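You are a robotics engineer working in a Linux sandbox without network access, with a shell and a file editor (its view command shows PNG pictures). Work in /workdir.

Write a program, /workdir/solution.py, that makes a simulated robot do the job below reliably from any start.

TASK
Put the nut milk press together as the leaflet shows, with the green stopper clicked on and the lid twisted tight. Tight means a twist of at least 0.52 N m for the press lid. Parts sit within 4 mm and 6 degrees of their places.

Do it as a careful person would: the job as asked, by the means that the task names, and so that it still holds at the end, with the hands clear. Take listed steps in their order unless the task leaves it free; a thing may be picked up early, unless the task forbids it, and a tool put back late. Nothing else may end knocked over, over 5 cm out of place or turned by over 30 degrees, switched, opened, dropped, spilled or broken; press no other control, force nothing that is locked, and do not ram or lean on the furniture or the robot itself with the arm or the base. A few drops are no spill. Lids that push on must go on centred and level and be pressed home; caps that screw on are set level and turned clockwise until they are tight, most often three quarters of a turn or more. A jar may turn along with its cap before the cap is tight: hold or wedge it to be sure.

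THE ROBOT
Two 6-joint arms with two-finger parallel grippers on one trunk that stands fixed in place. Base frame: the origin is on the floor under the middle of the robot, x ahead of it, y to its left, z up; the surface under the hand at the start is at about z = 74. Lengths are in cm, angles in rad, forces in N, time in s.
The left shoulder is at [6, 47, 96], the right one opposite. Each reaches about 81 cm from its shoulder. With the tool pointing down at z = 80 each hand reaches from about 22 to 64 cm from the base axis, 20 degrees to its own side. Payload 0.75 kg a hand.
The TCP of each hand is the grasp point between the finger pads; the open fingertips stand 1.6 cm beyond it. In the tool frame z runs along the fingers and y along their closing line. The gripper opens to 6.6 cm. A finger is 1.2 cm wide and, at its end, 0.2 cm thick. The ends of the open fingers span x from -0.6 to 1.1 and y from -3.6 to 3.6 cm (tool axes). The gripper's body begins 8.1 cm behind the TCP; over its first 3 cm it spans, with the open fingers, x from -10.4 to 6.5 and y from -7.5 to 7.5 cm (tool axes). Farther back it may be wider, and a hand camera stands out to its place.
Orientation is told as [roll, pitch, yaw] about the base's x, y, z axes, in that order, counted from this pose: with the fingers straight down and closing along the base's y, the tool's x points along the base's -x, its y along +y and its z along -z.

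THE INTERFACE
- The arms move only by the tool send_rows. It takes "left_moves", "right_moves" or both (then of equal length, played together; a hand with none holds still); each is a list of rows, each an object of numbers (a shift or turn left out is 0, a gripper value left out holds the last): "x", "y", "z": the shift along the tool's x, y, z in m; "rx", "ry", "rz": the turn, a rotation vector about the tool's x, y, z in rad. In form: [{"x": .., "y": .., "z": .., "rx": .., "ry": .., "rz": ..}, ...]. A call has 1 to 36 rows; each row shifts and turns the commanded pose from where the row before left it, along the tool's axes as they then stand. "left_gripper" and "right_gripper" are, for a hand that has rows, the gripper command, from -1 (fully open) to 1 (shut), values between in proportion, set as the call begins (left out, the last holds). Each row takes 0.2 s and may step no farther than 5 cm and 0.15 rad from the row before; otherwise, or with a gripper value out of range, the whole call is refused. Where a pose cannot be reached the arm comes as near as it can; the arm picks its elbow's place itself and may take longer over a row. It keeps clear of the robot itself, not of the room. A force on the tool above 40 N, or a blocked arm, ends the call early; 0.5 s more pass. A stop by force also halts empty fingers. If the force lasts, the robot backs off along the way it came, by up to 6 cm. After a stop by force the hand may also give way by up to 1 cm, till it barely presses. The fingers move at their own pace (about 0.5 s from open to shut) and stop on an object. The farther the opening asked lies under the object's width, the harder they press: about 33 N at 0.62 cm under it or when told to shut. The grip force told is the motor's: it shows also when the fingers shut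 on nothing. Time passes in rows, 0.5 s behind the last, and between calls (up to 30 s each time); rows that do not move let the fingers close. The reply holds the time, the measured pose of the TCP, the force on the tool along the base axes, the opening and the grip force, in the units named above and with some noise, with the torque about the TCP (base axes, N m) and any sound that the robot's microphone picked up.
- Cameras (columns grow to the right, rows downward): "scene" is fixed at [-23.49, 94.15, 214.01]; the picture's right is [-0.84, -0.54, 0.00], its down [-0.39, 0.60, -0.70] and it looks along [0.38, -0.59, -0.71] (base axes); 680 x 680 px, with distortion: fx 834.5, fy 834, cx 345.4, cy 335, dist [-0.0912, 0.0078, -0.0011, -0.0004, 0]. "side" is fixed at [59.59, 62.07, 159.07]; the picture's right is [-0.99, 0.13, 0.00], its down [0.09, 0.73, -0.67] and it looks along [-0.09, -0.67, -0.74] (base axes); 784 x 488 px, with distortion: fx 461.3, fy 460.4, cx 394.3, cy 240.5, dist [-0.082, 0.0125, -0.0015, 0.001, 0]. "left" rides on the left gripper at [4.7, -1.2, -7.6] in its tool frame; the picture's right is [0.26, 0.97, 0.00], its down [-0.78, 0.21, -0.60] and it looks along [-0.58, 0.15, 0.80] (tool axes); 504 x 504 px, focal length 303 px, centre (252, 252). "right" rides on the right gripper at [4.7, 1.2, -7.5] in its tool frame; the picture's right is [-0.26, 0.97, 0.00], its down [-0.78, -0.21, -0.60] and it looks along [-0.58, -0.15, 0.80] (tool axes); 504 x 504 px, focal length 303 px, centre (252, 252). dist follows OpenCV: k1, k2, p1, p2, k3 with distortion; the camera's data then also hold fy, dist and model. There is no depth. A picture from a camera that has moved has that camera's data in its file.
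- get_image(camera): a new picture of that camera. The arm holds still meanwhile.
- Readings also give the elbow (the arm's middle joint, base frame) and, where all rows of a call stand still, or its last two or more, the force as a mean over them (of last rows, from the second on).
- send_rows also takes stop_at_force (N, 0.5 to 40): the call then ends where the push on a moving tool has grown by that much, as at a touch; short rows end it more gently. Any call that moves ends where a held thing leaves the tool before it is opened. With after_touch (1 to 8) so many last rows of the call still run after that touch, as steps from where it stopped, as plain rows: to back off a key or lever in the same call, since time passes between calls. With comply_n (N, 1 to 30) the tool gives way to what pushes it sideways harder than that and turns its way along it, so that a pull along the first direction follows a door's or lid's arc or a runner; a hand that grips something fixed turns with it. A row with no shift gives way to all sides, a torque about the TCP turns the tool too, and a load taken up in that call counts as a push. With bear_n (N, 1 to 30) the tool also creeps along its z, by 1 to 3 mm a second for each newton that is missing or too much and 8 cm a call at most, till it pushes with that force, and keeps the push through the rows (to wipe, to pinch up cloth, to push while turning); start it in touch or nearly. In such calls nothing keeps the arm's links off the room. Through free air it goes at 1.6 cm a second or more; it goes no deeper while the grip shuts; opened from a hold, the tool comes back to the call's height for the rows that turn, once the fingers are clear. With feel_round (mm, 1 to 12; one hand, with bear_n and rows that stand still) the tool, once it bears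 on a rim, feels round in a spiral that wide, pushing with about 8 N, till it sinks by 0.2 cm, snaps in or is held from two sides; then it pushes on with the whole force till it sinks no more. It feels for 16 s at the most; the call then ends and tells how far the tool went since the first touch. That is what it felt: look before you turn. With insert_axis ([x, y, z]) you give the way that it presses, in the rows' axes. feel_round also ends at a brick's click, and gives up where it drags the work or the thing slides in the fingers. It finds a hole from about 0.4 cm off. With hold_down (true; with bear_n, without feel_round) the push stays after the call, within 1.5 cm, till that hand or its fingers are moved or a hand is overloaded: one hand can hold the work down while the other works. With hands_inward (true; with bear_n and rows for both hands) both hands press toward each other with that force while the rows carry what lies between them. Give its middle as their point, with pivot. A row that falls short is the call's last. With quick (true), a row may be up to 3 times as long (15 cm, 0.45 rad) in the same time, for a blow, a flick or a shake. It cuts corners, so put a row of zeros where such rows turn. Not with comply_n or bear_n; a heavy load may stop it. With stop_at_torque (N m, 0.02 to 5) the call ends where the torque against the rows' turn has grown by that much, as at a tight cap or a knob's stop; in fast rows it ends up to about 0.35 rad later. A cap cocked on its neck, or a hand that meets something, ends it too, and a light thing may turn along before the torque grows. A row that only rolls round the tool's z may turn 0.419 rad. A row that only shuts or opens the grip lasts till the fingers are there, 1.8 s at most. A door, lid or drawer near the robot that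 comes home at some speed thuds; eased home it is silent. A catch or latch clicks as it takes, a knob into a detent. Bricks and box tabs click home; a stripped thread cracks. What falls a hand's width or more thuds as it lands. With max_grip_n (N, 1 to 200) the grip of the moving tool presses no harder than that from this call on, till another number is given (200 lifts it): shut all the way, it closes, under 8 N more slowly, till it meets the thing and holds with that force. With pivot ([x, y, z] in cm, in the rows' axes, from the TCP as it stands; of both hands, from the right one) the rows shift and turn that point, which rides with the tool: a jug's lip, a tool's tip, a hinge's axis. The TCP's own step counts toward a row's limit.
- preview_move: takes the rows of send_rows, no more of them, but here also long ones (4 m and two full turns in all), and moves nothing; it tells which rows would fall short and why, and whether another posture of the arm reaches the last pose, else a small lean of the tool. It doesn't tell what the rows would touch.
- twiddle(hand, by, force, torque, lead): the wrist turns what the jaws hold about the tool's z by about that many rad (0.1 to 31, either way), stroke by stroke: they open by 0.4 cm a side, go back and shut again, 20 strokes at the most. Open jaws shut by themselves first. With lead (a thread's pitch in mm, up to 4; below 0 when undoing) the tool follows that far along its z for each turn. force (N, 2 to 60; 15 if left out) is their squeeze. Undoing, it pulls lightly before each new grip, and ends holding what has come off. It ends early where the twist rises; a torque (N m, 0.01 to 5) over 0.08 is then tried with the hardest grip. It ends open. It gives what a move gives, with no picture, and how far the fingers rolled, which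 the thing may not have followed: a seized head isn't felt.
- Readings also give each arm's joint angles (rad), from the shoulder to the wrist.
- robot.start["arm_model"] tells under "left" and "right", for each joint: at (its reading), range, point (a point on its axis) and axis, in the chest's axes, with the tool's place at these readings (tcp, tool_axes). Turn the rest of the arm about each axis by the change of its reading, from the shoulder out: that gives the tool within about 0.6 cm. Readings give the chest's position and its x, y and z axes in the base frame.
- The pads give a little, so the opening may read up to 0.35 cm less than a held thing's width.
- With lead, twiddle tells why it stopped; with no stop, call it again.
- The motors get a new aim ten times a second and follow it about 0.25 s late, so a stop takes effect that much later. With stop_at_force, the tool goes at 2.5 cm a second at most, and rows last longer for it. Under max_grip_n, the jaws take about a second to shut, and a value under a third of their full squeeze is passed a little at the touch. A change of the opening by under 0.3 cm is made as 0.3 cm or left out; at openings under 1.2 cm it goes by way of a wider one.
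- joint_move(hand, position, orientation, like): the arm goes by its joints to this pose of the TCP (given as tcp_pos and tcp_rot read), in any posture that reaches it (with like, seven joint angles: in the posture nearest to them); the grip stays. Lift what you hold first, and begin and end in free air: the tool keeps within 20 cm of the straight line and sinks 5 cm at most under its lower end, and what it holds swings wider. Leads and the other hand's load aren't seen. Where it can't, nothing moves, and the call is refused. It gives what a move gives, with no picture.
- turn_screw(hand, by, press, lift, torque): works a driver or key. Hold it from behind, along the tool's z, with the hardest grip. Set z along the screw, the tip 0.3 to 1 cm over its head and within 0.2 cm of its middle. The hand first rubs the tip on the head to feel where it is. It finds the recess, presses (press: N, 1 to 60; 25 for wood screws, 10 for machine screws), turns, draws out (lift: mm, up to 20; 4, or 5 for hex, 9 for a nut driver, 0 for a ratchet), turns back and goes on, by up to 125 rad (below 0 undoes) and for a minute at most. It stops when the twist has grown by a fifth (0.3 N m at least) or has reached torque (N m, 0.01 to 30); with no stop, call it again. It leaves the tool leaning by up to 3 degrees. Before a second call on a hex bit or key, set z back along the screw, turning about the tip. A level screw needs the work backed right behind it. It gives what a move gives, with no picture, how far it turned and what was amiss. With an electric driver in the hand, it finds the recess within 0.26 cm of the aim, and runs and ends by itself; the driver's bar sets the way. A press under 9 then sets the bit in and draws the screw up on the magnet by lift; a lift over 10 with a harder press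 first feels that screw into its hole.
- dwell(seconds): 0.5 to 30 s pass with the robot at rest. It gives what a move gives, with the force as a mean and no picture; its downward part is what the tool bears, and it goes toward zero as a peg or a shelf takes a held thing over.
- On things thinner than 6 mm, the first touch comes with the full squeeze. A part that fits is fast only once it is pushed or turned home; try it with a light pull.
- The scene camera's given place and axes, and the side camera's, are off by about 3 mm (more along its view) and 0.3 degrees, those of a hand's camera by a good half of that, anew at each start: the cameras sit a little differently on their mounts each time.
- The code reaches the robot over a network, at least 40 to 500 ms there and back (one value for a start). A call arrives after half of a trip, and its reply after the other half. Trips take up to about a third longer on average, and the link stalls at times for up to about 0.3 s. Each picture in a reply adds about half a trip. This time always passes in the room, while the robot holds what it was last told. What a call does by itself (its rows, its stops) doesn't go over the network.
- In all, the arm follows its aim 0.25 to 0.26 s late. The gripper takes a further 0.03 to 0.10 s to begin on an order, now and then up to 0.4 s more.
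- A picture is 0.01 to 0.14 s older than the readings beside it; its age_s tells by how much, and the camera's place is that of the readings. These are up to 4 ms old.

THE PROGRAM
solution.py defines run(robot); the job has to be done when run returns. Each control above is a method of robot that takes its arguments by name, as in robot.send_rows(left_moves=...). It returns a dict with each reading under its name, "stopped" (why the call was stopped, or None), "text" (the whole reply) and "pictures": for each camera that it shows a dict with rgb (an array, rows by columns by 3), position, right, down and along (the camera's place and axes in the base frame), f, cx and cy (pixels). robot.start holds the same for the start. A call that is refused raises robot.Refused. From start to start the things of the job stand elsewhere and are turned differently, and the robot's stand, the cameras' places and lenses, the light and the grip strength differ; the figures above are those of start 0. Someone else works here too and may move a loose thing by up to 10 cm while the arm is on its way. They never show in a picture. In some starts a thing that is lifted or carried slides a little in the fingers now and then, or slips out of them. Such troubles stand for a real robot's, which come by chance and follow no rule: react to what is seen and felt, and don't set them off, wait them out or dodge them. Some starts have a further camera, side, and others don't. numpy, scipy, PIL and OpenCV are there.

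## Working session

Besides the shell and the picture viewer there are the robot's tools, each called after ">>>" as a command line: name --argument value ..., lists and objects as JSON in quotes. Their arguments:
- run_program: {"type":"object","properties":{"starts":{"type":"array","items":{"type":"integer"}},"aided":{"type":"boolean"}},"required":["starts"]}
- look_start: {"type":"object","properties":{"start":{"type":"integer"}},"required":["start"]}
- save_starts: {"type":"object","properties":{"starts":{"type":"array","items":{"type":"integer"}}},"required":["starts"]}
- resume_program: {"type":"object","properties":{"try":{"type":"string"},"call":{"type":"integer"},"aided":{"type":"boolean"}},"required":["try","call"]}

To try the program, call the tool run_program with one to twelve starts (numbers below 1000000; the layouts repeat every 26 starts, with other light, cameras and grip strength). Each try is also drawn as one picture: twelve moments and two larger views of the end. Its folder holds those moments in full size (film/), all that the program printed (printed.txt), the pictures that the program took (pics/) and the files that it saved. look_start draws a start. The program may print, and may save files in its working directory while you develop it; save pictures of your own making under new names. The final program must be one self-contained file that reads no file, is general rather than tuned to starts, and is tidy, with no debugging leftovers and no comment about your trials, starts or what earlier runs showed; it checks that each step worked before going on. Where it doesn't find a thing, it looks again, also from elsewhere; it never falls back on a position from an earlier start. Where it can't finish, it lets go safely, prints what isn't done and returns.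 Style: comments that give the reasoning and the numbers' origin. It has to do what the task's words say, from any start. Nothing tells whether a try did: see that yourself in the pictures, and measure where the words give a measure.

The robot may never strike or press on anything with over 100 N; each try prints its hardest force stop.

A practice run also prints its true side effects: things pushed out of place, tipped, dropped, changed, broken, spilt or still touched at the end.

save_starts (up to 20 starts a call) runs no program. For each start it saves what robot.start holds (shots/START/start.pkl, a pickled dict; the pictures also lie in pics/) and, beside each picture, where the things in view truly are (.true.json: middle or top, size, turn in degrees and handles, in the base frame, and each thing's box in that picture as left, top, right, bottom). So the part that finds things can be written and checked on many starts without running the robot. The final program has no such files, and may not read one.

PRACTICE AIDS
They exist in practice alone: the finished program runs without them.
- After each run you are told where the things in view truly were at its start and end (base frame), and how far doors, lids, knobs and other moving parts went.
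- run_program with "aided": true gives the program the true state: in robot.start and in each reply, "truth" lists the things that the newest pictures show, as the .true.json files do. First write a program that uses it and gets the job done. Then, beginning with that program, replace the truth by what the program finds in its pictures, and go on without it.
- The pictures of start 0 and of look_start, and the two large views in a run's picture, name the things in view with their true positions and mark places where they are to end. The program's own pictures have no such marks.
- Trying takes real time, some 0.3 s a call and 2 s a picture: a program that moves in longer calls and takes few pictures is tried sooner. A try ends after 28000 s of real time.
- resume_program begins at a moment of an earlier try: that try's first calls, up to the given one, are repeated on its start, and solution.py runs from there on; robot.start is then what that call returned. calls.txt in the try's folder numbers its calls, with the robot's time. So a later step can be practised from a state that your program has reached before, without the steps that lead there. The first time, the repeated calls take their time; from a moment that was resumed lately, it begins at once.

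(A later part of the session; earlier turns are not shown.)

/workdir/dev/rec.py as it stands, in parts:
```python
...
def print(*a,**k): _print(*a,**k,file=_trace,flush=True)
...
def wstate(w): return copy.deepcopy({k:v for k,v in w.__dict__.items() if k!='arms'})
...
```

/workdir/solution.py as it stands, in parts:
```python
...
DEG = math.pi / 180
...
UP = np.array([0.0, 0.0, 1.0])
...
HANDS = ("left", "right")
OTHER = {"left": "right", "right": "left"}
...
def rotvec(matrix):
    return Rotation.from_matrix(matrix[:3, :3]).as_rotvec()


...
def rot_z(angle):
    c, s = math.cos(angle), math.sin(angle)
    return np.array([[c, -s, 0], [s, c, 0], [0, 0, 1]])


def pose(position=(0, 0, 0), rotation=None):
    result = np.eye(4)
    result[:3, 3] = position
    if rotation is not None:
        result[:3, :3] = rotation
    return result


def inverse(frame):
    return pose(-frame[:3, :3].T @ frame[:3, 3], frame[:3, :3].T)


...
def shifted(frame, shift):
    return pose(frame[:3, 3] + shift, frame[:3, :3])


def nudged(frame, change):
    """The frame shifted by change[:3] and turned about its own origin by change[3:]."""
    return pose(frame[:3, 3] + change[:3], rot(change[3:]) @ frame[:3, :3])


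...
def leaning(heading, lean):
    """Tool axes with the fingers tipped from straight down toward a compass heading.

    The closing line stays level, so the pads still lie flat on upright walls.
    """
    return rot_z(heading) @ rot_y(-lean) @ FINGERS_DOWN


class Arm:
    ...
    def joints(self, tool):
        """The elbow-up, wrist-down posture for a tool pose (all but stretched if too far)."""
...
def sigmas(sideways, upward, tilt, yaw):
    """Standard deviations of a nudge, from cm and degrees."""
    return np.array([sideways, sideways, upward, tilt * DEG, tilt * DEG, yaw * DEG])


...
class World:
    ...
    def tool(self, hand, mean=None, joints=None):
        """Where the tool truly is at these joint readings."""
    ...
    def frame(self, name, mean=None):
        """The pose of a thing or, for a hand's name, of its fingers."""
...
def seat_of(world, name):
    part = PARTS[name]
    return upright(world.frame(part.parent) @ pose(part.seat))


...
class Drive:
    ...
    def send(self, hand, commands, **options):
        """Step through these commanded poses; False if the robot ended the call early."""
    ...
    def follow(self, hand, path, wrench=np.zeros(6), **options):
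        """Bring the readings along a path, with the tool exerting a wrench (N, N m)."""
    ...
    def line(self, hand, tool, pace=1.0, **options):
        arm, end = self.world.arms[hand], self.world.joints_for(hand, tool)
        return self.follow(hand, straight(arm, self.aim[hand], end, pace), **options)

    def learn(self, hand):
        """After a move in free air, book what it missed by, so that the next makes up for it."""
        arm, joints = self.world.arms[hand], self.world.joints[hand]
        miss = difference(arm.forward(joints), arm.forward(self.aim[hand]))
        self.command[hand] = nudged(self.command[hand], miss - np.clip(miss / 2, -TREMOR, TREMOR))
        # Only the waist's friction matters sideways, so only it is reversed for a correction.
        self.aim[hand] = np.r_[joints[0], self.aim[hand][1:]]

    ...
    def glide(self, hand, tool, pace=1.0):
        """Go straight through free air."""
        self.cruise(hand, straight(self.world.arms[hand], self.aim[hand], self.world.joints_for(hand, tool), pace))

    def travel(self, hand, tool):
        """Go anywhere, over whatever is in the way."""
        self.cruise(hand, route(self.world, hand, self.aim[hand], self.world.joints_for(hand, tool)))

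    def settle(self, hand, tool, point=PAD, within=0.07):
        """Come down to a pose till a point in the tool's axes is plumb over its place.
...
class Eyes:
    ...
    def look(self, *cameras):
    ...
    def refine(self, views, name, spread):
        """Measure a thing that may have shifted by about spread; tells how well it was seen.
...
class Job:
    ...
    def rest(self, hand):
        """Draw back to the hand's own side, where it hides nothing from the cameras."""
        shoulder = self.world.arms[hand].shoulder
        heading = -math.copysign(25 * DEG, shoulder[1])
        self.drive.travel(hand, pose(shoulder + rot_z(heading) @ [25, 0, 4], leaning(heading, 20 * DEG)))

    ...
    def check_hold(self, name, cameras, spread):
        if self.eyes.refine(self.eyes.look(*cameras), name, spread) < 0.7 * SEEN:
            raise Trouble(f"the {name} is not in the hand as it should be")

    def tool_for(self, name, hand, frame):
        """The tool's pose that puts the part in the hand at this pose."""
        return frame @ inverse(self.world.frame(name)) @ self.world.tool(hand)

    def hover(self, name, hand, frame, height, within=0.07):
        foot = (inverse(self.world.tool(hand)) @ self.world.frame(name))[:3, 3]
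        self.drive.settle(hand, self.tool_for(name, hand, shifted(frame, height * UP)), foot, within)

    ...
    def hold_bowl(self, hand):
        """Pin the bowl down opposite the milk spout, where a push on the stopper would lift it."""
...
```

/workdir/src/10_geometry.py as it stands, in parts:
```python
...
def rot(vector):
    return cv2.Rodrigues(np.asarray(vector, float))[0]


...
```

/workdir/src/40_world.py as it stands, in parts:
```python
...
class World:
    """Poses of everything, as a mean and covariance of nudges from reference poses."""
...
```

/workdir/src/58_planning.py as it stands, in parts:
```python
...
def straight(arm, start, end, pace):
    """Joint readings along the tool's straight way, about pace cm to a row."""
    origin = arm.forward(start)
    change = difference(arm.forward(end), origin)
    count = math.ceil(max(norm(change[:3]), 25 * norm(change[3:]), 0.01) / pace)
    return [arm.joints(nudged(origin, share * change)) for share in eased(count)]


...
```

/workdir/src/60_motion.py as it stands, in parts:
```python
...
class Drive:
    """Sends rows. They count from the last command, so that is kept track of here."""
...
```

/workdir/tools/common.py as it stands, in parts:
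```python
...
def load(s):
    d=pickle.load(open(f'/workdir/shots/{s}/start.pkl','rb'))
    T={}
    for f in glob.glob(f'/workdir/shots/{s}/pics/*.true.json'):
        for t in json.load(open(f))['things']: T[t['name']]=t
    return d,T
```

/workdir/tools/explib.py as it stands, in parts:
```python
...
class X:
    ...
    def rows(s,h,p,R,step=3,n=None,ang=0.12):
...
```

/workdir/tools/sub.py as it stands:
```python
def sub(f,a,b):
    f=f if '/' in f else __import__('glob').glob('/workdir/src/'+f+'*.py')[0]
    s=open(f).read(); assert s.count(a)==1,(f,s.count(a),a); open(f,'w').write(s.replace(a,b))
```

```bash
cd /workdir; cat dev/rec.py dev/exp2.py dev/cfg.json tools/build.sh tools/sub.py tools/last.sh tools/looks.py tools/env.sh; cat runs/009_start4/trace.txt | cut -c1-220 | head -150
```

```text
# ---- development only: recorder, tracing, checkpoints
import pickle, time, traceback, os, sys, json
np.set_printoptions(suppress=True, linewidth=200, precision=2)
NM={'milk cup':'milk cup','pulp cup':'pulp cup','press bowl':'bowl','wiper cage':'cage','cone strainer':'strainer','auger':'auger','pusher':'pusher','spout stopper':'stopper','press lid':'lid','milk press motor base':'base'}
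CFG=json.load(open('/workdir/dev/cfg.json'))
_print=print; _trace=open('trace.txt','w')
def print(*a,**k): _print(*a,**k,file=_trace,flush=True)
class Rec:
    def __init__(s,robot): s.r=robot; s.start=robot.start; s.Refused=robot.Refused; s.n=0; s.log=[]; s.truth={}; s.t=0; s.keys=set(robot.start); s.spent=0
    def __getattr__(s,k):
        def f(**a):
            t=time.time(); r=getattr(s.r,k)(**a); s.n+=1; s.spent+=time.time()-t
            s.log.append((k,a,{x:y for x,y in r.items() if x!='pictures'})); s.t=r.get('time',s.t)
            if k=='get_image':
                for t in r.get('truth',[]):
                    if t['name'] in NM: s.truth[NM[t['name']]]=t
            odd=[f'{x}: {r[x]}'[:160] for x in r if x not in s.keys and 'joints allow' not in x and 'mean force' not in x and k!='get_image']
            if odd or r['stopped']: print(f'   !! call {s.n}',r['stopped'],odd)
            return r
        return f
def centre(w,n): return apply(w.frame(n),[0,0,top_of(n)/2])
def terr(w,n):
    t=REC.truth.get(n)
    if t is None or n not in w.anchors: return ''
    f=w.frame(n); return f"{n}: err {centre(w,n)-t['centre']} tilt {tilt_of(f)/DEG:.1f}/{t['tilt']}"+(f" yaw {yaw_of(f)/DEG:.1f}/{t['yaw']}" if n in('bowl','cage') else '')
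def wstate(w): return copy.deepcopy({k:v for k,v in w.__dict__.items() if k!='arms'})
def traced(cls,name,after=None,before=None):
    f=getattr(cls,name)
    def g(self,*a,**k):
        if before: before(self,*a,**k)
        r=f(self,*a,**k)
        if after: after(self,r,*a,**k)
        return r
    setattr(cls,name,g)
LOOKS=[]; STATE={}
_vi=View.__init__
def _vinit(s,name,p): _vi(s,name,p); s.call=REC.n; s.meta={k:v for k,v in p.items() if k!='rgb'}
View.__init__=_vinit
def _b(s,*a,**k): STATE['w']=wstate(s.world)
def _a(kind):
    def f(s,r,views,name,*a,**k):
        w=s.world; LOOKS.append(dict(kind=kind,call=REC.n,views=[(v.name,v.call,v.meta) for v in views],name=name,args=a,kw=k,before=STATE['w'],after=wstate(w),truth=copy.deepcopy(REC.truth),result=r))
        print(f'  [{REC.n} t{REC.t:.0f} L{len(LOOKS)-1}] {kind} {name} {float(r):.2f}',terr(w,name),'|',terr(w,PARTS[name].parent) if len(views)>1 and kind=='refine' and name in PARTS else '')
    return f
traced(Eyes,'refine',_a('refine'),_b); traced(Eyes,'search',_a('search'),_b)
def _s(s,r,hand,tool,point=PAD,within=0.07): print(f'    [{REC.n}] settle x{REC.n-STATE["n"]}',apply(s.world.tool(hand),point)-apply(tool,point))
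traced(Drive,'settle',_s,lambda s,*a,**k:STATE.update(n=REC.n))
traced(Drive,'grip',lambda s,r,hand,o,*a,**k: o==0 and print(f'    [{REC.n}] grip {hand} {r:.2f} F',s.reply[hand+'_gripper_force']))
_pd=plan_delivery
def plan_delivery(w,name,*a,**k):
    c,last=_pd(w,name,*a,**k); print(f' plan {name}: {c.hand} cost {c.cost:.1f} heading {c.heading/DEG:.0f} lean {c.lean/DEG:.0f} side {c.side} last {last}'); return c,last
def _ck(s,name):
    print(f'== {name} call {REC.n} t {REC.t:.0f} cpu {time.process_time():.0f}')
    pickle.dump(dict(start=REC.start,world=wstate(s.world),drive={k:v for k,v in s.drive.__dict__.items() if k not in('robot','world')},job={k:v for k,v in s.__dict__.items() if k not in('world','drive','eyes','robot')},truth=REC.truth,n=REC.n),open(f'ck_{name.replace(" ","")}.pkl','wb'))
    if name==CFG.get('until'): raise KeyboardInterrupt
traced(Job,'fit',None,_ck)
def run(robot):
    global REC
    REC=Rec(robot); ck=None; t0=time.time()
    if robot.start.get('time',1)>0:
        ck=pickle.load(open(CFG['resume'],'rb')); REC.start=ck['start']; REC.keys=set(REC.start); REC.truth=ck['truth']; REC.n=ck['n']
    job=Job(REC)
    if ck: job.world.__dict__.update(ck['world']); job.drive.__dict__.update(ck['drive']); job.__dict__.update(ck['job'])
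    job.done+=CFG.get('skip',[])
    try: job.run()
    except BaseException: print(traceback.format_exc()); _print(traceback.format_exc().splitlines()[-1])
    print(f'end call {REC.n} t {REC.t:.0f} cpu {time.process_time():.0f} wall {time.time()-t0:.0f} in calls {REC.spent:.0f}')
    pickle.dump(dict(start=REC.start,log=REC.log,looks=LOOKS),open('log.pkl','wb'))
import pickle
def run(robot):
    np.set_printoptions(suppress=True,linewidth=200,precision=2)
    j=Job(robot); w,d=j.world,j.drive; h='right'; arm=w.arms[h]; log={}
    j.rest('left')
    T=pose([55.5,-6,89],leaning(60*DEG,28*DEG)); d.travel(h,shifted(T,2*UP)); d.settle(h,T); q=arm.joints(T)
    def rec(tag): log.setdefault(tag,[]).append(np.r_[(w.tool(h)[:3,3]-T[:3,3])@rot_z(q[0])*10,(w.joints[h]-q)/DEG])
    def bob(side=0.,still=0,pace=.45,up=1.,**kw):
        top=arm.joints(shifted(T,up*UP)); top[0]+=side*DEG
        d.follow(h,straight(arm,q,top,.6)+straight(arm,top,q,pace)+[q]*still,**kw)
    for tag,kw in (('plain',{}),('side',dict(side=.4)),('side still',dict(side=.4,still=2)),('side slow',dict(side=.4,pace=.2)),('stop',dict(side=.4,stop_at_force=30))):
        for k in range(14): bob(**kw); rec(tag)
    for k in range(20): d.follow(h,[q]); rec('zero')
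    for k in range(8):
        bob(side=.4); rec('pre'); w.note(robot.dwell(seconds=0.6)); rec('dwell')
    for k,v in log.items(): print(k,'mean',np.mean(v,0),'sd',np.std(v,0))
    pickle.dump(log,open('log.pkl','wb'))
{"resume":"/workdir/runs/006_start4/ck_stopper.pkl"}
#!/bin/bash
# build.sh out [extra files]
out=$1; shift
python3 - "$out" /workdir/src/[0-9]*.py "$@" <<'P'
import sys
open(sys.argv[1],'w').write('\n\n\n'.join(open(f).read().strip('\n') for f in sys.argv[2:])+'\n')
P
def sub(f,a,b):
    f=f if '/' in f else __import__('glob').glob('/workdir/src/'+f+'*.py')[0]
    s=open(f).read(); assert s.count(a)==1,(f,s.count(a),a); open(f,'w').write(s.replace(a,b))
#!/bin/bash
# last.sh [n]: traces of the last n tries
date; for d in $(ls -dtr /workdir/runs/* | tail -${1:-1}); do echo "#### $d"; sed 's/  */ /g' $d/trace.txt | grep -v '^ *[~^]*$'; done
from off import *
import os
def loadrun(run):
    run=glob.glob('/workdir/runs/'+run+'*')[0]; D=pickle.load(open(run+'/log.pkl','rb')); D['dir']=run
    calls=[i for i,e in enumerate(D['log'],1) if e[0]=='get_image']; files=sorted(f for f in glob.glob(run+'/pics/*.png') if not os.path.basename(f).startswith('000'))
    first=int(open(run+'/trace.txt').read().split('end call ')[1].split()[0])-len(D['log']); D['files']={c+first:f for c,f in zip(calls[::-1],sorted(files,key=lambda f:-int(os.path.basename(f).split('_')[0])))}; return D
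def getlook(D,i,when='after'):
    L=D['looks'][i]; w=World(D['start']); w.__dict__.update(copy.deepcopy(L[when])); V=[]
    for n,c,meta in L['views']:
        f=D['files'][c]
        v=View(n,dict(meta,rgb=cv2.imread(f)[...,::-1])); w.mask(v); V.append(v)
    return w,V,L
if __name__=='__main__':
    D=loadrun(sys.argv[1]); ims=[]; sc=float(os.environ.get('SC',1))
    for i in sys.argv[2:]:
        w,V,L=getlook(D,int(i.rstrip('b')),'before' if i.endswith('b') else 'after')
        for v in V: ims.append(draw(v,[] if os.environ.get('RAW') else [o for n,o in w.outlines([v],[*w.anchors,*HANDS],w.mean)],sc))
    tile(ims,min(len(ims),int(os.environ.get('COLS',3))),'/tmp/o.png')
export OMP_NUM_THREADS=1 OPENBLAS_NUM_THREADS=1 PYTHONPATH=$PYTHONPATH:/workdir/tools PYTHONDONTWRITEBYTECODE=1
== stopper call 107 t 0 cpu 0
 plan stopper: left cost 1.6 heading -30 lean 10 side 1 last False
  [109 t155 L0] refine stopper 0.94 stopper: err [-0.08  0.1  -0.02] tilt 0.0/0 | 
  [112 t159 L1] refine stopper 0.88 stopper: err [-0.12  0.13 -0.02] tilt 0.0/0 | 
    [113] settle x1 [ 0.03 -0.    0.05]
    [114] settle x1 [-0.01  0.01  0.1 ]
    [115] grip left 1.43 F 32.7
  [117 t165 L2] refine stopper 0.64 stopper: err [-0.07  0.09 -0.03] tilt 3.4/1 | 
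  [120 t173 L3] refine stopper 0.66 stopper: err [-0.09 -0.04 -0.12] tilt 1.1/3 | 
    [121] settle x1 [ 0.12  0.01 -0.02]
 plan stopper: right cost 3.3 heading 60 lean 25 side 1 last True
  [129 t189 L4] refine stopper 0.97 stopper: err [-0.18 -0.05 -0.01] tilt 0.0/0 | 
  [132 t192 L5] refine stopper 0.92 stopper: err [-0.18 -0.03 -0.02] tilt 0.0/0 | 
    [136] settle x4 [-0.    0.05 -0.01]
    [137] settle x1 [ 0.01 -0.2  -0.19]
    [138] grip right 1.39 F 33.0
  [140 t202 L6] refine stopper 0.59 stopper: err [-0.15  0.11 -0.14] tilt 4.4/1 | 
  [144 t211 L7] refine stopper 0.89 stopper: err [-0.03  0.03 -0.01] tilt 3.9/4 | bowl: err [-0.1   0.08  0.03] tilt 0.2/0 yaw -90.1/-90.0
    [146] settle x2 [0.08 0.03 0.28]
  [148 t215 L8] refine stopper 0.83 stopper: err [-0.11  0.1  -0.03] tilt 0.4/1 | bowl: err [-0.1   0.08  0.03] tilt 0.2/0 yaw -90.1/-90.0
    [151] settle x1 [0.02 0.01 0.01]
    [152] settle x1 [ 0.02 -0.08  0.01]
    [153] grip left 0.31 F 32.5
  [156 t227 L9] refine bowl 0.60 bowl: err [ 0.01 -0.04 -0.11] tilt 0.7/1 yaw -90.3/-91.0 | base: err [-0.04  0.08  0.  ] tilt 0.0/0
    [160] settle x4 [ 0.13 -0.14  0.19]
   lower [ 0.38 -0.06  0.87] [-2.9, -4.1, 9.1]
   lower [ 0.53 -0.03  0.85] [-3.2, -2.9, 14.7]
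short 0.8533596942969695
4 [4.5, 2.0, 15.4] [ 0.44 -0.02  0.84]
8 [1.5, 0.8, 18.0] [ 0.33 -0.06  0.81]
12 [9.4, 7.8, 23.0] [ 0.3  -0.07  0.81]
16 [9.1, 7.1, 25.9] [ 0.24 -0.13  0.78]
20 [9.2, 7.0, 29.4] [ 0.14 -0.25  0.74]
25 [3.8, 3.2, 30.4] [-0.96 -0.81 -0.9 ]
30 [4.9, 3.3, 36.2] [-1.05 -0.95 -0.96]
   !! call 171 None ['heard: thud']
  [181 t263 L10] refine stopper 0.22 stopper: err [-0.41  1.08 10.13] tilt 0.0/90 | bowl: err [-0.03  0.07  0.06] tilt 0.3/0 yaw -90.8/-91.0
stopper seat 0.22 [0. 0. 0.] [0. 0. 0.]
== cage call 181 t 263 cpu 10
 plan cage: left cost 2.8 heading -60 lean 30 side -1 last True
  [183 t270 L11] refine cage 0.85 cage: err [-0.09 -0.01  0.  ] tilt 0.1/0 yaw -87.6/-88.0 | 
  [186 t273 L12] refine cage 0.73 cage: err [-0.11  0.03 -0.  ] tilt 0.1/0 yaw -87.7/-88.0 | 
    [187] settle x1 [0.06 0.04 0.  ]
    [188] settle x1 [-0.1  -0.   -0.16]
    [189] grip left 0.34 F 33.0
  [191 t278 L13] refine cage 0.78 cage: err [-0.07  0.07 -0.  ] tilt 0.4/1 yaw -85.4/-85.0 | 
  [196 t290 L14] refine cage 0.76 cage: err [-0.    0.07  0.02] tilt 1.2/1 yaw -90.7/-91.0 | bowl: err [-0.01  0.06  0.05] tilt 0.2/0 yaw -90.7/-91.0
    [197] settle x1 [0.1  0.08 0.17]
  [199 t292 L15] refine cage 0.78 cage: err [-0.01  0.09  0.01] tilt 0.1/0 yaw -90.7/-91.0 | bowl: err [-0.01  0.06  0.05] tilt 0.2/0 yaw -90.7/-91.0
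    [200] settle x1 [-0.01  0.06  0.23]
   lower [ 0.17 -0.3   1.84] [0.7, -0.7, 11.3]
   lower [ 0.23 -0.38  1.85] [0.3, -0.1, 12.8]
short 0.2471181264889224
  [208 t305 L16] refine cage 0.66 cage: err [-0.02  0.15  0.04] tilt 0.3/0 yaw -90.1/-90.0 | bowl: err [-0.01  0.27  0.06] tilt 0.1/0 yaw -90.6/-90.0
cage seat 0.66 [-0.  -0.2  0. ] [-0.13 -0.24  0.63]
== strainer call 208 t 305 cpu 17
 plan strainer: right cost 4.8 heading 45 lean 45 side -1 last True
  [210 t312 L17] refine strainer 0.66 strainer: err [-0.09  0.02  0.  ] tilt 0.0/0 | 
  [213 t314 L18] refine strainer 0.47 strainer: err [-0.    0.13  0.01] tilt 0.0/0 | 
    [217] settle x4 [ 0.07 -0.11  0.2 ]
    [218] settle x1 [0.04 0.08 0.1 ]
    [219] grip right 0.95 F 32.8
  [221 t325 L19] refine strainer 0.57 strainer: err [-0.09  0.17  0.03] tilt 4.9/5 | 
  [226 t336 L20] refine strainer 0.67 strainer: err [-0.04  0.16  0.03] tilt 3.5/4 | bowl: err [-0.01  0.26  0.06] tilt 0.1/0 yaw -90.6/-90.0
    [228] settle x2 [-0.13  0.18  0.15]
  [230 t341 L21] refine strainer 0.67 strainer: err [-0.05  0.13  0.07] tilt 0.3/0 | bowl: err [-0.02  0.25  0.06] tilt 0.1/0 yaw -90.5/-90.0
    [234] settle x4 [ 0.2  -0.01  0.04]
   lower [-0.11  0.06  0.98] [0.1, -0.4, 0.2]
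short -0.11649836036054362
  [241 t356 L22] refine strainer 0.79 strainer: err [-0.12  0.11  0.14] tilt 0.1/0 | bowl: err [-0.11  0.24  0.06] tilt 0.1/0 yaw -90.6/-91.0
strainer seat 0.79 [-0.01  0.06  0.1 ] [ 0.07 -0.05  0.  ]
== auger call 241 t 356 cpu 25
 plan auger: right cost 0.4 heading 15 lean 10 side 1 last False
  [243 t363 L23] refine auger 0.61 auger: err [-0.   -0.02  0.06] tilt 0.0/0 | 
  [246 t366 L24] refine auger 0.47 auger: err [-0.02  0.01  0.06] tilt 0.0/0 | 
    [249] settle x3 [ 0.06 -0.05 -0.08]
    [250] settle x1 [-0.05  0.03 -0.01]
    [251] grip right 1.50 F 32.7
  [253 t374 L25] refine auger 0.54 auger: err [-0.15  0.07 -0.03] tilt 0.9/0 | 
  [256 t384 L26] refine auger 0.51 auger: err [-0.04  0.01 -0.04] tilt 0.5/1 | 
    [257] settle x1 [0.02 0.06 0.1 ]
 plan auger: left cost 2.9 heading -90 lean 35 side 1 last True
  [265 t400 L27] refine auger 0.67 auger: err [-0.09  0.05  0.05] tilt 0.0/0 | 
  [268 t403 L28] refine auger 0.66 auger: err [-0.04  0.07  0.06] tilt 0.0/0 | 
    [270] settle x2 [-0.08  0.   -0.07]
    [271] settle x1 [0.   0.11 0.02]
    [272] grip left 1.50 F 33.0
  [274 t410 L29] refine auger 0.48 auger: err [0.03 0.18 0.03] tilt 1.5/0 | 
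  [278 t418 L30] refine auger 0.46 auger: err [-0.    0.14  0.04] tilt 0.6/1 | base: err [-0.01  0.1  -0.  ] tilt 0.0/0
    [279] settle x1 [ 0.    0.07 -0.12]
  [281 t421 L31] refine auger 0.46 auger: err [-0.04  0.11  0.14] tilt 0.3/0 | base: err [-0.01  0.1  -0.  ] tilt 0.0/0
    [283] settle x2 [ 0.03 -0.01 -0.25]
   lower [ 0.73 -0.58  1.93] [2.8, -2.9, 13.5]
   lower [ 0.83 -0.66  1.92] [2.1, -2.3, 13.6]
short 1.9203749170866757
  [291 t435 L32] refine auger 0.30 auger: err [-0.04  0.11  0.02] tilt 0.7/0 | base: err [-0.01  0.1  -0.  ] tilt 0.0/0
auger seat 0.3 [-0.   -0.03  0.04] [-0.57 -0.47  0.  ]
== lid call 291 t 435 cpu 34
 plan lid: right cost 0.4 heading 30 lean 10 side 1 last False
  [293 t441 L33] refine lid 0.79 lid: err [ 0.01  0.01 -0.03] tilt 0.1/0 | 
  [296 t444 L34] refine lid 0.69 lid: err [-0.   -0.04 -0.01] tilt 0.1/0 | 
    [297] settle x1 [-0.05  0.02 -0.  ]
    [298] settle x1 [0.04 0.08 0.01]
    [299] grip right 5.75 F 32.9
  [301 t450 L35] refine lid 0.59 lid: err [-0.05 -0.02  0.06] tilt 0.4/0 | 
  [304 t459 L36] refine lid 0.50 lid: err [-0.06 -0.01 -0.02] tilt 0.2/0 | 
    [305] settle x1 [ 0.14 -0.12  0.06]
 plan lid: left cost 2.9 heading -90 lean 35 side 1 last True
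  [313 t476 L37] refine lid 0.44 lid: err [-0.1   0.1   0.01] tilt 0.0/0 | 
  [316 t479 L38] refine lid 0.39 lid: err [-0.04  0.08  0.  ] tilt 0.0/0 | 
  [318 t479 L39] search lid 1.00 lid: err [-0.06  0.08  0.  ] tilt 0.0/0 | 
    [320] settle x2 [ 0.04 -0.04  0.12]
    [322] settle x2 [-0.01  0.09  0.01]
    [323] grip left 5.81 F 33.1
  [325 t490 L40] refine lid 0.39 lid: err [0.08 0.11 0.05] tilt 0.9/1 | 
  [329 t501 L41] refine lid 0.47 lid: err [-0.03  0.07  0.02] tilt 0.7/1 | bowl: err [-0.08  0.21  0.05] tilt 0.1/0 yaw -90.6/-91.0
    [330] settle x1 [-0.07 -0.06 -0.03]
  [332 t504 L42] refine lid 0.49 lid: err [ 0.01  0.14 -0.  ] tilt 0.2/0 | bowl: err [-0.07  0.2   0.05] tilt 0.1/0 yaw -90.7/-91.0
    [336] settle x4 [-0.06  0.12 -0.1 ]
   lower [ 0.13 -0.    0.33] [5.6, -6.9, 2.3]
   lower [ 0.2  -0.02  0.29] [6.2, -5.9, 3.5]
short 0.2944328765217392
  [344 t520 L43] refine lid 0.59 lid: err [-0.01  0.06  0.  ] tilt 0.0/0 | bowl: err [-0.08  0.1   0.05] tilt 0.1/0 yaw -90.6/-90.0
lid seat 0.59 [ 0.07 -0.04  0.18] [-0.01 -0.05 -0.  ]
twist 40.0 -15.000000000000002 -74.99999999999999
    [347] settle x2 [-0.03  0.07  0.15]
    [349] settle x2 [-0.06  0.01  0.24]
    [350] grip left 5.81 F 33.1
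0 -30 [0.11, 0.09, 0.08] [6.1, -8.4, 3.9]
0 -45 [-0.16, -0.19, 0.05] [2.0, -3.0, 0.6]
0 -60 [-0.06, -0.19, 0.11] [-3.7, 3.8, 4.5]
0 -75 [0.08, -0.03, 0.12] [-4.3, 2.5, 4.5]
    [362] settle x4 [ 0.05  0.01 -0.42]
    [363] settle x1 [-0.01 -0.01  0.09]
    [364] grip left 5.75 F 33.1
1 -30 [-0.07, -0.27, 0.09] [9.3, -8.7, -0.3]
1 -45 [-0.12, -0.11, 0.12] [7.9, -7.1, 1.6]
1 -60 [-0.01, -0.12, 0.11] [-1.8, 1.6, 1.3]
1 -75 [0.11, -0.64, 1.25] [-5.7, 2.1, 1.8]
  [375 t568 L44] refine lid 0.58 lid: err [-0.04  0.01  0.06] tilt 0.1/0 | bowl: err [-0.08 -0.1   0.05] tilt 0.1/0 yaw -90.7/-91.0
lid seat 0.58 [ 0.04  0.11 -0.06] [-0.06 -0.07 -0.  ]
== pusher call 375 t 568 cpu 50
 plan pusher: right cost 0.4 heading 15 lean 10 side 1 last False
  [377 t574 L45] refine pusher 0.70 pusher: err [0.06 0.04 0.  ] tilt 0.0/0 | 
  [380 t577 L46] refine pusher 0.74 pusher: err [0.02 0.03 0.02] tilt 0.0/0 | 
    [381] settle x1 [-0.01 -0.02 -0.03]
    [382] settle x1 [ 0.02 -0.02  0.03]
    [383] grip right 2.18 F 33.4
  [385 t583 L47] refine pusher 0.68 pusher: err [-0.11  0.06  0.07] tilt 0.9/0 | 
  [387 t587 L48] refine pusher 0.61 pusher: err [-0.09 -0.05  0.04] tilt 0.6/1 | 
```

```bash
cd /workdir; ls runs/009_start4 runs/009_start4/film; cat tools/off.py tools/tune.py; python3 - <<'P'
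import pickle
D=pickle.load(open('/workdir/runs/009_start4/log.pkl','rb'))
print(D['log'][55][2]['text'])
P
```

```text
runs/009_start4:
calls.txt
ck_auger.pkl
ck_cage.pkl
ck_lid.pkl
ck_pusher.pkl
ck_stopper.pkl
ck_strainer.pkl
film
film.png
log.pkl
pics
printed.txt
solution.py
trace.txt

runs/009_start4/film:
00_152s.png
01_173s.png
02_208s.png
03_233s.png
04_273s.png
05_305s.png
06_363s.png
07_404s.png
08_476s.png
09_508s.png
10_594s.png
11_650s.png
import sys,glob,pickle,json,time
sys.path.insert(0,'/workdir/tools')
import subprocess; subprocess.run(['/workdir/tools/build.sh','/tmp/sol_%d.py'%__import__('os').getpid()]); _f='/tmp/sol_%d.py'%__import__('os').getpid(); exec(compile(open(_f).read(),_f,'exec')); np.set_printoptions(suppress=True,linewidth=200,precision=2)
from dims import *
Box=box
NM={'milk cup':'milk cup','pulp cup':'pulp cup','press bowl':'bowl','wiper cage':'cage','cone strainer':'strainer','auger':'auger','pusher':'pusher','spout stopper':'stopper','press lid':'lid','milk press motor base':'base','milk press parts tray':'tray L','milk press fittings tray':'tray R'}
def truthframes(things):
    return {NM[t['name']]:pose([*t['centre'][:2],t['foot_top_z'][0]],rot_z(t['yaw']*DEG)) for t in things if t['name'] in NM}
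def mk(M,n): return M['tray' if n.startswith('tray') else n]
def fingermask(v):
    P=[[(0,0),(100,0),(165,275),(150,303),(0,225)],[(504,25),(485,45),(340,325),(342,352),(504,345)]]
    for p in P:
        p=np.array(p)
        if v.name=='right': p=np.c_[503-p[:,0],p[:,1]]
        m=np.zeros((504,504),np.uint8); cv2.fillPoly(m,[503-p],1); m=cv2.dilate(m,np.ones((9,9)))
        v.free[m>0]=0
def jac(v,cam,pw,nrm):
    p0=v.pixels(apply(inverse(cam),pw)); J=[]
    for k in range(6):
        e=np.zeros(6);e[k]=1e-4
        J.append(((v.pixels(apply(inverse(nudged(cam,e)),pw))-p0)*nrm).sum(1)/1e-4)
    return np.array(J).T
def draw(v,outs,sc=2,flip=True):
    im=cv2.resize(v.rgb[...,::-1].copy(),None,fx=sc,fy=sc,interpolation=cv2.INTER_CUBIC)
    for o in outs:
        if not len(o): continue
        s,q=o.matches(2.5)
        for p,a,b in zip(o.pixels,s,q):
            cv2.circle(im,tuple(np.rint(((p+.5)*sc-.5)*16).astype(int)),int(10*sc**.5),(0,255,0) if b>0.6 and abs(a)<1 else (0,255,255) if b>0.6 else (0,0,255),-1,cv2.LINE_AA,4)
    return im[::-1,::-1] if flip and v.name in HANDS else im
def tile(ims,cols,f):
    h=max(i.shape[0] for i in ims);w=max(i.shape[1] for i in ims)
    W=np.zeros((h*((len(ims)+cols-1)//cols),w*cols,3),np.uint8)
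    for k,i in enumerate(ims): W[k//cols*h:k//cols*h+i.shape[0],k%cols*w:k%cols*w+i.shape[1]]=i
    cv2.imwrite(f,W)
def outlines(v,cam,M,F,sp=5):
    B={n:(mk(M,n),f) for n,f in F.items()}
    return {n:o for n,b in B.items() for o in [Outline(v,cam,b,list(B.values()),sp)] if len(o)>3}
def localize(v,cam0,M,F,coarse=True,reaches=(14,10,7,5,3,2.5)):
    cam=cam0
    if coarse:
        O=outlines(v,cam,M,F,12)
        pw=np.vstack([apply(F[n],o.points) for n,o in O.items()]); nr=np.vstack([o.normals for o in O.values()]); c=unit(np.vstack([o.looks.sum(1) for o in O.values()]))
        t=cv2.GaussianBlur(v.tones,(0,0),2.5); gy,gx=np.gradient(t,axis=(0,1)); m=np.sqrt((gx**2+gy**2).sum(2,keepdims=True)+0.01**2); gx/=m; gy/=m
        piv=apply(cam,[0,1,9]); H=[]
        for a in np.arange(-8,8.1,0.8):
            for b in np.arange(-8,8.1,0.8):
                for r in (-5,-2.5,0,2.5,5):
                    R=rot(cam[:3,:3]@np.radians([a,b,r])); H.append(pose(piv-R@piv,R)@cam)
        px=np.array([v.pixels(apply(inverse(h),pw)) for h in H])
        s=((v.sample(gx,px)*nr[:,:1]+v.sample(gy,px)*nr[:,1:])*c).sum(2); s=(np.maximum(s,0)**3).mean(1)
        cam=H[s.argmax()]
    for reach in reaches:
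        O=outlines(v,cam,M,F,7)
        pw=np.vstack([apply(F[n],o.points) for n,o in O.items()]); nr=np.vstack([o.normals for o in O.values()])
        s,q=map(np.concatenate,zip(*[o.matches(reach) for o in O.values()]))
        J=jac(v,cam,pw,nr); d=np.zeros(6); W0=np.diag([1/1.5**2]*3+[1/0.1**2]*3)*10; e0=difference(cam,cam0)
        for it in range(8):
            w=np.clip(q-0.5,0,1)*2/(1+((s-J@d)/(reach/3))**2)**2
            d=np.linalg.solve(J.T@(J*w[:,None])+W0,J.T@(w*s)-W0@e0)
        cam=nudged(cam,d)
    return cam,O,np.mean((q>0.6)&(abs(s)<1.5))
from looks import *
def tune(name,make,p0,looks,spread=sigmas(.1,.02,.2,.1),its=4,things=None):
    """Gauss-Newton on shape parameters with a free small nudge of the thing per look."""
    p=np.array(p0,float); data=[getlook(D,i)[:2] for D,i in looks]
    for it in range(its):
        SHAPES[name]=make(*p); H=np.eye(len(p))*25; g=(np.array(p0)-p)*25; res=[]
        for w0,V in data:
            w=w0.fork(); w.loosen(name,spread); w.fit(V,[name],reaches=(4.,2.5))
            A=[];b=[];W=[]
            for n,o in w.outlines(V,[name],w.mean,3.0):
                s,q=o.matches(4.0 if it<2 else 2.5); eye=inverse(o.to_camera)[:3,3]; J=[]
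                def pts(pp): return np.vstack([e[0] for sh in make(*pp) if sh.sharp for e in sh.edges(eye,0.01)])
                from scipy.spatial import cKDTree
                def off(pp):
                    P=pts(pp); near=P[cKDTree(P).query(o.points)[1]]; return ((o.view.pixels(apply(o.to_camera,near))-o.pixels)*o.normals).sum(1)
                o0=off(p)
                for k in range(len(p)): J.append((off(p+0.01*np.eye(len(p))[k])-o0)/0.01)
                R=o.to_camera[:3,:3]; S=o.sensitivity(); A.append(np.c_[np.array(J).T,S[:,:3]@R,S[:,3:]@R]); b.append(s); W.append(np.maximum(q-.6,0)*2.5/(1+(s/(2 if it<2 else 1))**2)**2); res+=list((q>.6)&(abs(s)<1))
            if not A: continue
            A=np.vstack(A);b=np.concatenate(b);W=np.concatenate(W); M=A.T@(A*W[:,None]); v=A.T@(W*b); n=len(p); M[n:,n:]+=np.diag(10/spread**2)
            K=M[:n,n:]@np.linalg.inv(M[n:,n:]); H+=M[:n,:n]-K@M[n:,:n]; g+=v[:n]-K@v[n:]
        p=p+np.linalg.solve(H,g); print(it,'good %.2f'%np.mean(res),p.round(3).tolist(),np.sqrt(np.diag(np.linalg.inv(H))).round(3).tolist() if it==its-1 else '')
    return p
time: 238.2
left_tcp_pos: [56.43, 8.19, 90.74]
left_tcp_rot: [0.005, -0.536, -0.248]
left_force: [10.1, -7.7, 8.9]
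left_torque: [0.36, 0.06, 0.66]
left_gripper_width: 0.34
left_gripper_force: 33.2
left_joint angles: [0.731, 0.763, 0.0, 0.998, -0.307, 0.922, 0.614]
left_elbow: [24.59, 30.29, 113.61]
right_tcp_pos: [55.48, -6.04, 88.86]
right_tcp_rot: [-0.014, -0.452, 0.765]
right_force: [4.5, 2.0, 15.4]
right_torque: [0.0, 0.14, 0.0]
right_gripper_width: 1.67
right_gripper_force: 32.5
right_joint angles: [0.686, 0.82, 0.0, 0.929, 0.024, 0.942, -0.086]
right_elbow: [26.08, -30.5, 112.12]
right joints allow a turn about the tool's z of: [3.142, -2.967]
chest position: [-0.0, -0.02, 96.0]
chest axes: [[1.0, 0.0, 0.0001], [0.0, 1.0, 0.0003], [-0.0001, -0.0003, 1.0]]
```

View /workdir/start0/pics/000_side.png

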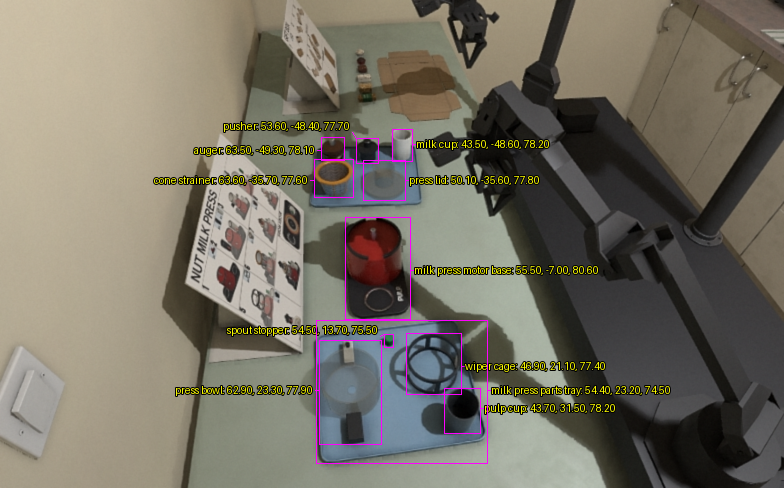

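```bash
cd /workdir; cat > dev/exp3.py <<'P'
import pickle
def run(robot):
    np.set_printoptions(suppress=True,linewidth=200,precision=2)
    j=Job(robot); w,d=j.world,j.drive; h='right'; arm=w.arms[h]; log={}
    j.rest('left')
    T=pose([55.5,-6,92],leaning(60*DEG,28*DEG)); d.travel(h,shifted(T,2*UP)); d.settle(h,T); q=arm.joints(T)
    def rec(tag): log.setdefault(tag,[]).append(np.r_[(w.tool(h)[:3,3]-T[:3,3])@rot_z(q[0])*10,(w.joints[h]-q)/DEG])
    def bob(n=0,s=0):
        top=arm.joints(shifted(T,UP)); top[0]+=.4*DEG
        c=d.command[h]
        if n: d.send(h,[shifted(c,s*UP*(1-k%2)) for k in range(n)])
        d.follow(h,[top,top,top,q,q,q])
    for tag,kw in (('base',{}),('20x.005',dict(n=20,s=.005)),('20x.1',dict(n=20,s=.1)),('20x.5',dict(n=20,s=.5)),('20x2',dict(n=20,s=2)),('2x.5',dict(n=2,s=.5))):
        d.learn(h)
        for k in range(15): bob(**kw); rec(tag)
    for k,v in log.items(): v=np.array(v)[1:]; print(k,'inc',np.std(np.diff(v,axis=0),0),'sd',np.std(v,0)[:3])
    pickle.dump(log,open('log.pkl','wb'))
P
tools/build.sh solution.py dev/exp3.py
```

```text
(no output)
```

>>> run_program --starts '[4]' --aided true

```text
start 4: the program ran to its end; ended at 467 s after 171 calls; force stops 0; side effects: none; picture: runs/011_start4/film.png
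truly, at the start (base frame, cm): milk cup middle [42.2, -36.8, 78.2], turned -94.0 degrees; pulp cup middle [44.4, 40.5, 78.2], turned -88.0 degrees; press bowl middle [63.7, 32.7, 77.9], turned -88.0 degrees; wiper cage middle [47.8, 30.1, 77.4], turned -88.0 degrees; cone strainer middle [62.2, -23.7, 77.6], turned -94.0 degrees; auger middle [62.2, -37.2, 78.1], turned -94.0 degrees; pusher middle [52.2, -36.5, 77.7], turned -94.0 degrees; spout stopper middle [55.6, 22.9, 75.5], turned -88.0 degrees; press lid middle [48.6, -23.7, 77.8], turned -94.0 degrees; milk press motor base middle [55.5, 3.0, 80.6], turned -90.0 degrees; milk press parts tray middle [55.2, 32.4, 74.5], turned -88.0 degrees
truly, at the end (base frame, cm): milk cup middle [42.2, -36.8, 78.2], turned -94.0 degrees; pulp cup middle [44.4, 40.5, 78.2], turned -88.0 degrees; press bowl middle [63.7, 32.7, 77.9], turned -88.0 degrees; wiper cage middle [47.8, 30.1, 77.4], turned -88.0 degrees; cone strainer middle [62.2, -23.7, 77.6], turned -94.0 degrees; auger middle [62.2, -37.2, 78.1], turned -94.0 degrees; pusher middle [52.2, -36.5, 77.7], turned -94.0 degrees; spout stopper middle [55.6, 22.9, 75.5], turned -88.0 degrees; press lid middle [48.6, -23.7, 77.8], turned -94.0 degrees; milk press motor base middle [55.5, 3.0, 80.6], turned -90.0 degrees; milk press leaflet middle [82.3, 3.5, 87.3], turned -90.0 degrees; milk press fittings tray middle [53.3, -29.1, 74.5], turned -94.0 degrees; milk press parts tray middle [55.2, 32.4, 74.5], turned -88.0 degrees
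base inc [0.75 1.   1.88 0.13 0.29 0.65 0.19 0.53 0.26] sd [0.85 0.77 1.33]
20x.005 inc [1.26 1.03 3.21 0.12 0.39 0.74 0.22 0.46 0.27] sd [0.72 1.27 2.19]
20x.1 inc [1.08 1.42 1.97 0.17 0.43 0.62 0.2  0.38 0.23] sd [0.73 0.94 1.15]
20x.5 inc [1.45 2.04 1.67 0.2  0.47 1.05 0.12 0.66 0.35] sd [1.25 1.3  1.19]
20x2 inc [1.65 1.9  1.19 0.22 0.46 0.79 0.22 0.31 0.35] sd [1.19 1.31 1.17]
2x.5 inc [1.68 1.94 1.92 0.21 0.49 0.94 0.19 0.51 0.2 ] sd [1.6  1.22 1.77]
```

```bash
cd /workdir; python3 - <<'P'
import pickle,numpy as np
np.set_printoptions(suppress=True,linewidth=220,precision=1)
for r in ('011','010'):
  L=pickle.load(open(f'runs/{r}_start4/log.pkl','rb'))
  for k,v in L.items():
    v=np.array(v); print(k); print(' r',v[:,0]);print(' t',v[:,1])
P
```

```text
base
 r [0.8 0.3 0.8 2.1 2.5 3.1 2.4 2.7 1.7 1.  1.2 1.9 0.7 1.2 0.7]
 t [-0.7 -2.2 -1.6 -1.2 -1.7 -0.9 -0.9 -1.7 -2.  -2.9 -2.5  0.1 -1.  -2.4 -2.1]
20x.005
 r [ 0.8  0.6  1.4 -0.7  0.4  1.8 -0.1  1.8  0.7  1.8  0.4  0.8  0.9  1.6  1. ]
 t [-0.3 -0.9 -1.3 -0.7  1.2  0.4 -0.8 -1.2 -2.5 -1.8 -0.8  0.7  1.8  1.5  0.7]
20x.1
 r [-0.2  1.9  1.2  2.4  1.6  1.4  2.4  0.9  3.4  2.5  2.7  3.2  2.7  1.6  1.7]
 t [ 0.5  2.4 -0.2  0.9  0.6  0.1  0.2 -0.7  1.8  0.2 -0.5  0.5  1.1  2.  -0.7]
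20x.5
 r [ 0.7  1.7  0.5 -0.6  1.1  0.1  2.6  2.5  2.3  1.9  3.6  3.4  1.8  3.8  1.5]
 t [-1.6  1.3  0.2  1.3  2.5  2.4  1.   0.2  0.7  2.9  1.4  4.2  0.8  4.5  1.7]
20x2
 r [ 2.6  0.5  0.1  0.4  0.9  3.4  2.  -0.1 -0.8  1.4 -1.3  0.7  1.5  0.3  2.3]
 t [ 0.5  0.2 -0.4 -0.3 -0.   0.5  2.7 -1.2  0.2 -1.4  1.2 -0.1  0.5 -3.  -1.7]
2x.5
 r [ 0.3  0.8  0.9  1.9  0.7 -3.1 -2.5 -0.4 -3.2 -2.7 -0.5  0.1 -0.6  0.3  0.3]
 t [ 3.   3.5  1.9 -0.9  3.2  1.7  2.1  0.7  1.9  2.6  3.4  1.   3.4  1.8  0.7]
plain
 r [ 0.6 -0.1  0.3  1.1  1.1  1.6  0.8  0.2  0.2  0.7  0.7  1.7  0.2  0.6]
 t [2.3 2.2 2.5 2.9 2.9 2.7 3.3 3.2 2.6 3.6 2.7 2.8 3.7 4.5]
side
 r [ 0.1  0.3  1.7  1.7  0.5 -0.4 -0.2 -0.1 -0.6 -0.   0.3  0.   0.4 -1.2]
 t [ 0.9  2.5  1.3  1.3  0.9  1.2  0.  -0.4 -0.2  0.3  0.6 -0.6 -0.7 -1.1]
side still
 r [-1.  -0.6  0.2 -2.8 -0.1 -1.7 -0.9 -0.4 -1.4 -1.7 -1.4 -0.9 -1.3 -1.7]
 t [ 0.3 -1.5 -2.6 -2.5 -1.7 -1.3 -1.8 -2.1 -1.9 -3.3 -3.1 -1.8 -1.9 -2.8]
side slow
 r [-1.5 -1.8 -2.2 -2.5 -2.6 -3.5 -2.9 -3.3 -3.7 -3.8 -4.5 -4.1 -5.2 -4.8]
 t [-3.  -3.8 -2.6 -2.7 -2.8 -3.1 -2.6 -3.  -2.2 -3.4 -3.5 -3.3 -3.9 -3.4]
stop
 r [-5.3 -7.2 -4.6 -4.7 -5.8 -5.5 -4.7 -5.  -5.6 -5.6 -5.4 -6.  -6.  -6.6]
 t [-3.7 -2.8 -3.1 -4.  -4.9 -5.4 -4.1 -3.  -4.2 -4.7 -6.  -5.4 -4.4 -5.4]
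zero
 r [-6.7 -6.7 -6.7 -6.6 -6.6 -6.6 -6.6 -6.7 -6.7 -6.7 -6.7 -6.8 -6.8 -6.7 -6.7 -6.8 -6.8 -6.8 -6.8 -6.9]
 t [-5.5 -5.5 -5.5 -5.3 -5.4 -5.4 -5.4 -5.5 -5.5 -5.5 -5.5 -5.6 -5.6 -5.6 -5.6 -5.7 -5.7 -5.7 -5.7 -5.7]
pre
 r [-6.  -5.2 -6.5 -6.5 -5.9 -5.9 -5.1 -6.4]
 t [-6.4 -6.5 -6.1 -4.6 -4.8 -7.1 -6.8 -7.1]
dwell
 r [-6.3 -5.3 -6.6 -6.5 -7.1 -6.1 -5.2 -6.6]
 t [-6.3 -6.5 -6.2 -5.  -5.1 -7.1 -6.8 -7.1]
```

```bash
cd /workdir; . tools/env.sh; sed -n 5,9p runs/010_start4/calls.txt | cut -c1-400; cat > /tmp/a.py <<'P'
from off import *
S=pickle.load(open('/workdir/runs/009_start4/log.pkl','rb'))['start']
class R:
    start=S
    def send_rows(s,**k): s.rows=k['right_moves']; return dict(S,stopped=None,text='')
r=R(); w=World(S); d=Drive(r,w); h='right'; arm=w.arms[h]
T=pose([55.5,-6,89],leaning(60*DEG,28*DEG)); q=arm.joints(T); d.follow(h,[q])
def bob(side=0.,still=0,pace=.45,up=1.,**kw):
    top=arm.joints(shifted(T,up*UP)); top[0]+=side*DEG
    d.follow(h,straight(arm,q,top,.6)+straight(arm,top,q,pace)+[q]*still,**kw)
for tag,kw in (('plain',{}),('side',dict(side=.4)),('side slow',dict(side=.4,pace=.2))):
    bob(**kw);bob(**kw); A=np.array([list(x.values()) for x in r.rows]); print(tag); print((A*1000).round(2))
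    def net(A,mode=0):
        P=T.copy()
        for a in A: P=P@(pose(a[:3]*100,rot(a[3:])) if mode==0 else pose(rotation=rot(a[3:]))@pose(a[:3]*100))
        return (P-T)[:3,3]@rot_z(q[0])*10
    print(' r4',net(A.round(4)),'r3',net(A.round(3)),'turnfirst',net(A,1))
P
python3 /tmp/a.py
```

```text
5 12.0 s send_rows
6 13.6 s send_rows
7 15.2 s send_rows
8 16.8 s send_rows
9 18.4 s send_rows
plain
[[-19.85  -1.67 -29.03  16.2  -41.88  -8.73]
 [ -2.24  -0.2   -4.42   1.03   0.56   0.22]
 [ 10.6    0.76  15.68  -7.11  19.94   4.87]
 [ 11.14   1.48  14.98  -9.61  21.68   3.14]
 [  1.13   0.1    2.21  -0.5   -0.28   0.43]]
 r4 [ 0.01  0.05 -0.09] r3 [ 0.29 -0.4  -0.63] turnfirst [-2.45  0.01  0.26]
side
[[-21.5    3.42 -28.16  12.02 -42.   -15.99]
 [ -2.94   1.92  -4.06  -0.77   0.48  -2.76]
 [ 11.9   -3.26  14.92  -3.71  19.97  10.57]
 [ 11.87  -0.63  14.68  -7.94  21.81   6.2 ]
 [  1.48  -0.95   2.02   0.34  -0.27   1.96]]
 r4 [-0.07 -0.15  0.05] r3 [ 0.33 -0.4  -0.61] turnfirst [-2.54  0.03  0.23]
side slow
[[-21.5    3.42 -28.16  12.02 -42.   -15.99]
 [ -2.94   1.92  -4.06  -0.77   0.48  -2.76]
 [  4.28  -2.69   4.73   0.42   6.02   5.64]
 [  7.56  -0.61  10.23  -4.1   13.96   4.92]
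 [ 10.35   0.3   12.69  -8.29  22.07   5.27]
 [  1.47  -0.95   2.01   0.34  -0.27   0.93]
 [  0.98  -0.63   1.35   0.23  -0.18   1.3 ]
 [  0.49  -0.32   0.68   0.12  -0.09   0.66]]
 r4 [-0.26 -0.05  0.06] r3 [ 1.39 -0.94 -0.11] turnfirst [-2.29  0.02  0.23]
```

```bash
cd /workdir; . tools/env.sh; python3 - <<'P'
from sub import sub
sub('60','''                step = inverse(self.command[hand]) @ nudged(origin, share * change)
                rows.append(dict(zip(("x", "y", "z", "rx", "ry", "rz"),
                                     np.r_[step[:3, 3] / 100, rotvec(step)].tolist())))
                self.command[hand] = nudged(origin, share * change)
''','''                step = inverse(self.command[hand]) @ nudged(origin, share * change)
                # The robot takes rows to 0.1 mm; rounding them here keeps the rest from adding up.
                shift, turn = step[:3, 3].round(2), rotvec(step).round(3)
                rows.append(dict(zip(("x", "y", "z", "rx", "ry", "rz"), np.r_[shift / 100, turn].tolist())))
                self.command[hand] = self.command[hand] @ pose(shift, rot(turn))
''')
P
cat > dev/exp4.py <<'P'
def dump(s,tag,**extra):
    print(f'== {tag} call {REC.n}')
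    pickle.dump(dict(start=REC.start,world=wstate(s.world),drive={k:v for k,v in s.drive.__dict__.items() if k not in('robot','world')},job=dict({k:v for k,v in s.__dict__.items() if k not in('world','drive','eyes','robot')},**extra),truth=REC.truth,n=REC.n),open(f'ck_{tag}.pkl','wb'))
def click(self,hand,seat):
    w,d=self.world,self.drive
    dump(self,'free',seat=seat)
    self.hold_bowl(OTHER[hand])
    views = self.eyes.look(*HANDS)
    self.eyes.refine(views, "bowl", sigmas(0.08, 0.03, 0.3, 1.5))
    seat = pose(seat_of(self.world, "stopper")[:3, 3], seat[:3, :3])
    self.hover('stopper',hand,seat,1.35,0.08)
    dump(self,'held',seat=seat)
    for k in range(10):
        self.hover('stopper',hand,seat,1.35,0.08)
        d.line(hand,self.tool_for('stopper',hand,shifted(seat,0.5*UP)),0.3)
        print('peck',w.frame('stopper')[:3,3]-seat[:3,3],d.reply[hand+'_force'])
        self.eyes.look(hand); print(REC.truth['stopper']['centre'],REC.truth['stopper']['tilt'],REC.truth['bowl']['centre'])
        d.glide(hand,self.tool_for('stopper',hand,shifted(seat,2.4*UP)),0.6)
        self.check_hold('stopper',[hand],sigmas(.05,.05,1,.1))
    raise KeyboardInterrupt
Job.click_stopper=click
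P
tools/build.sh solution.py dev/rec.py dev/exp4.py
```

```text
(no output)
```

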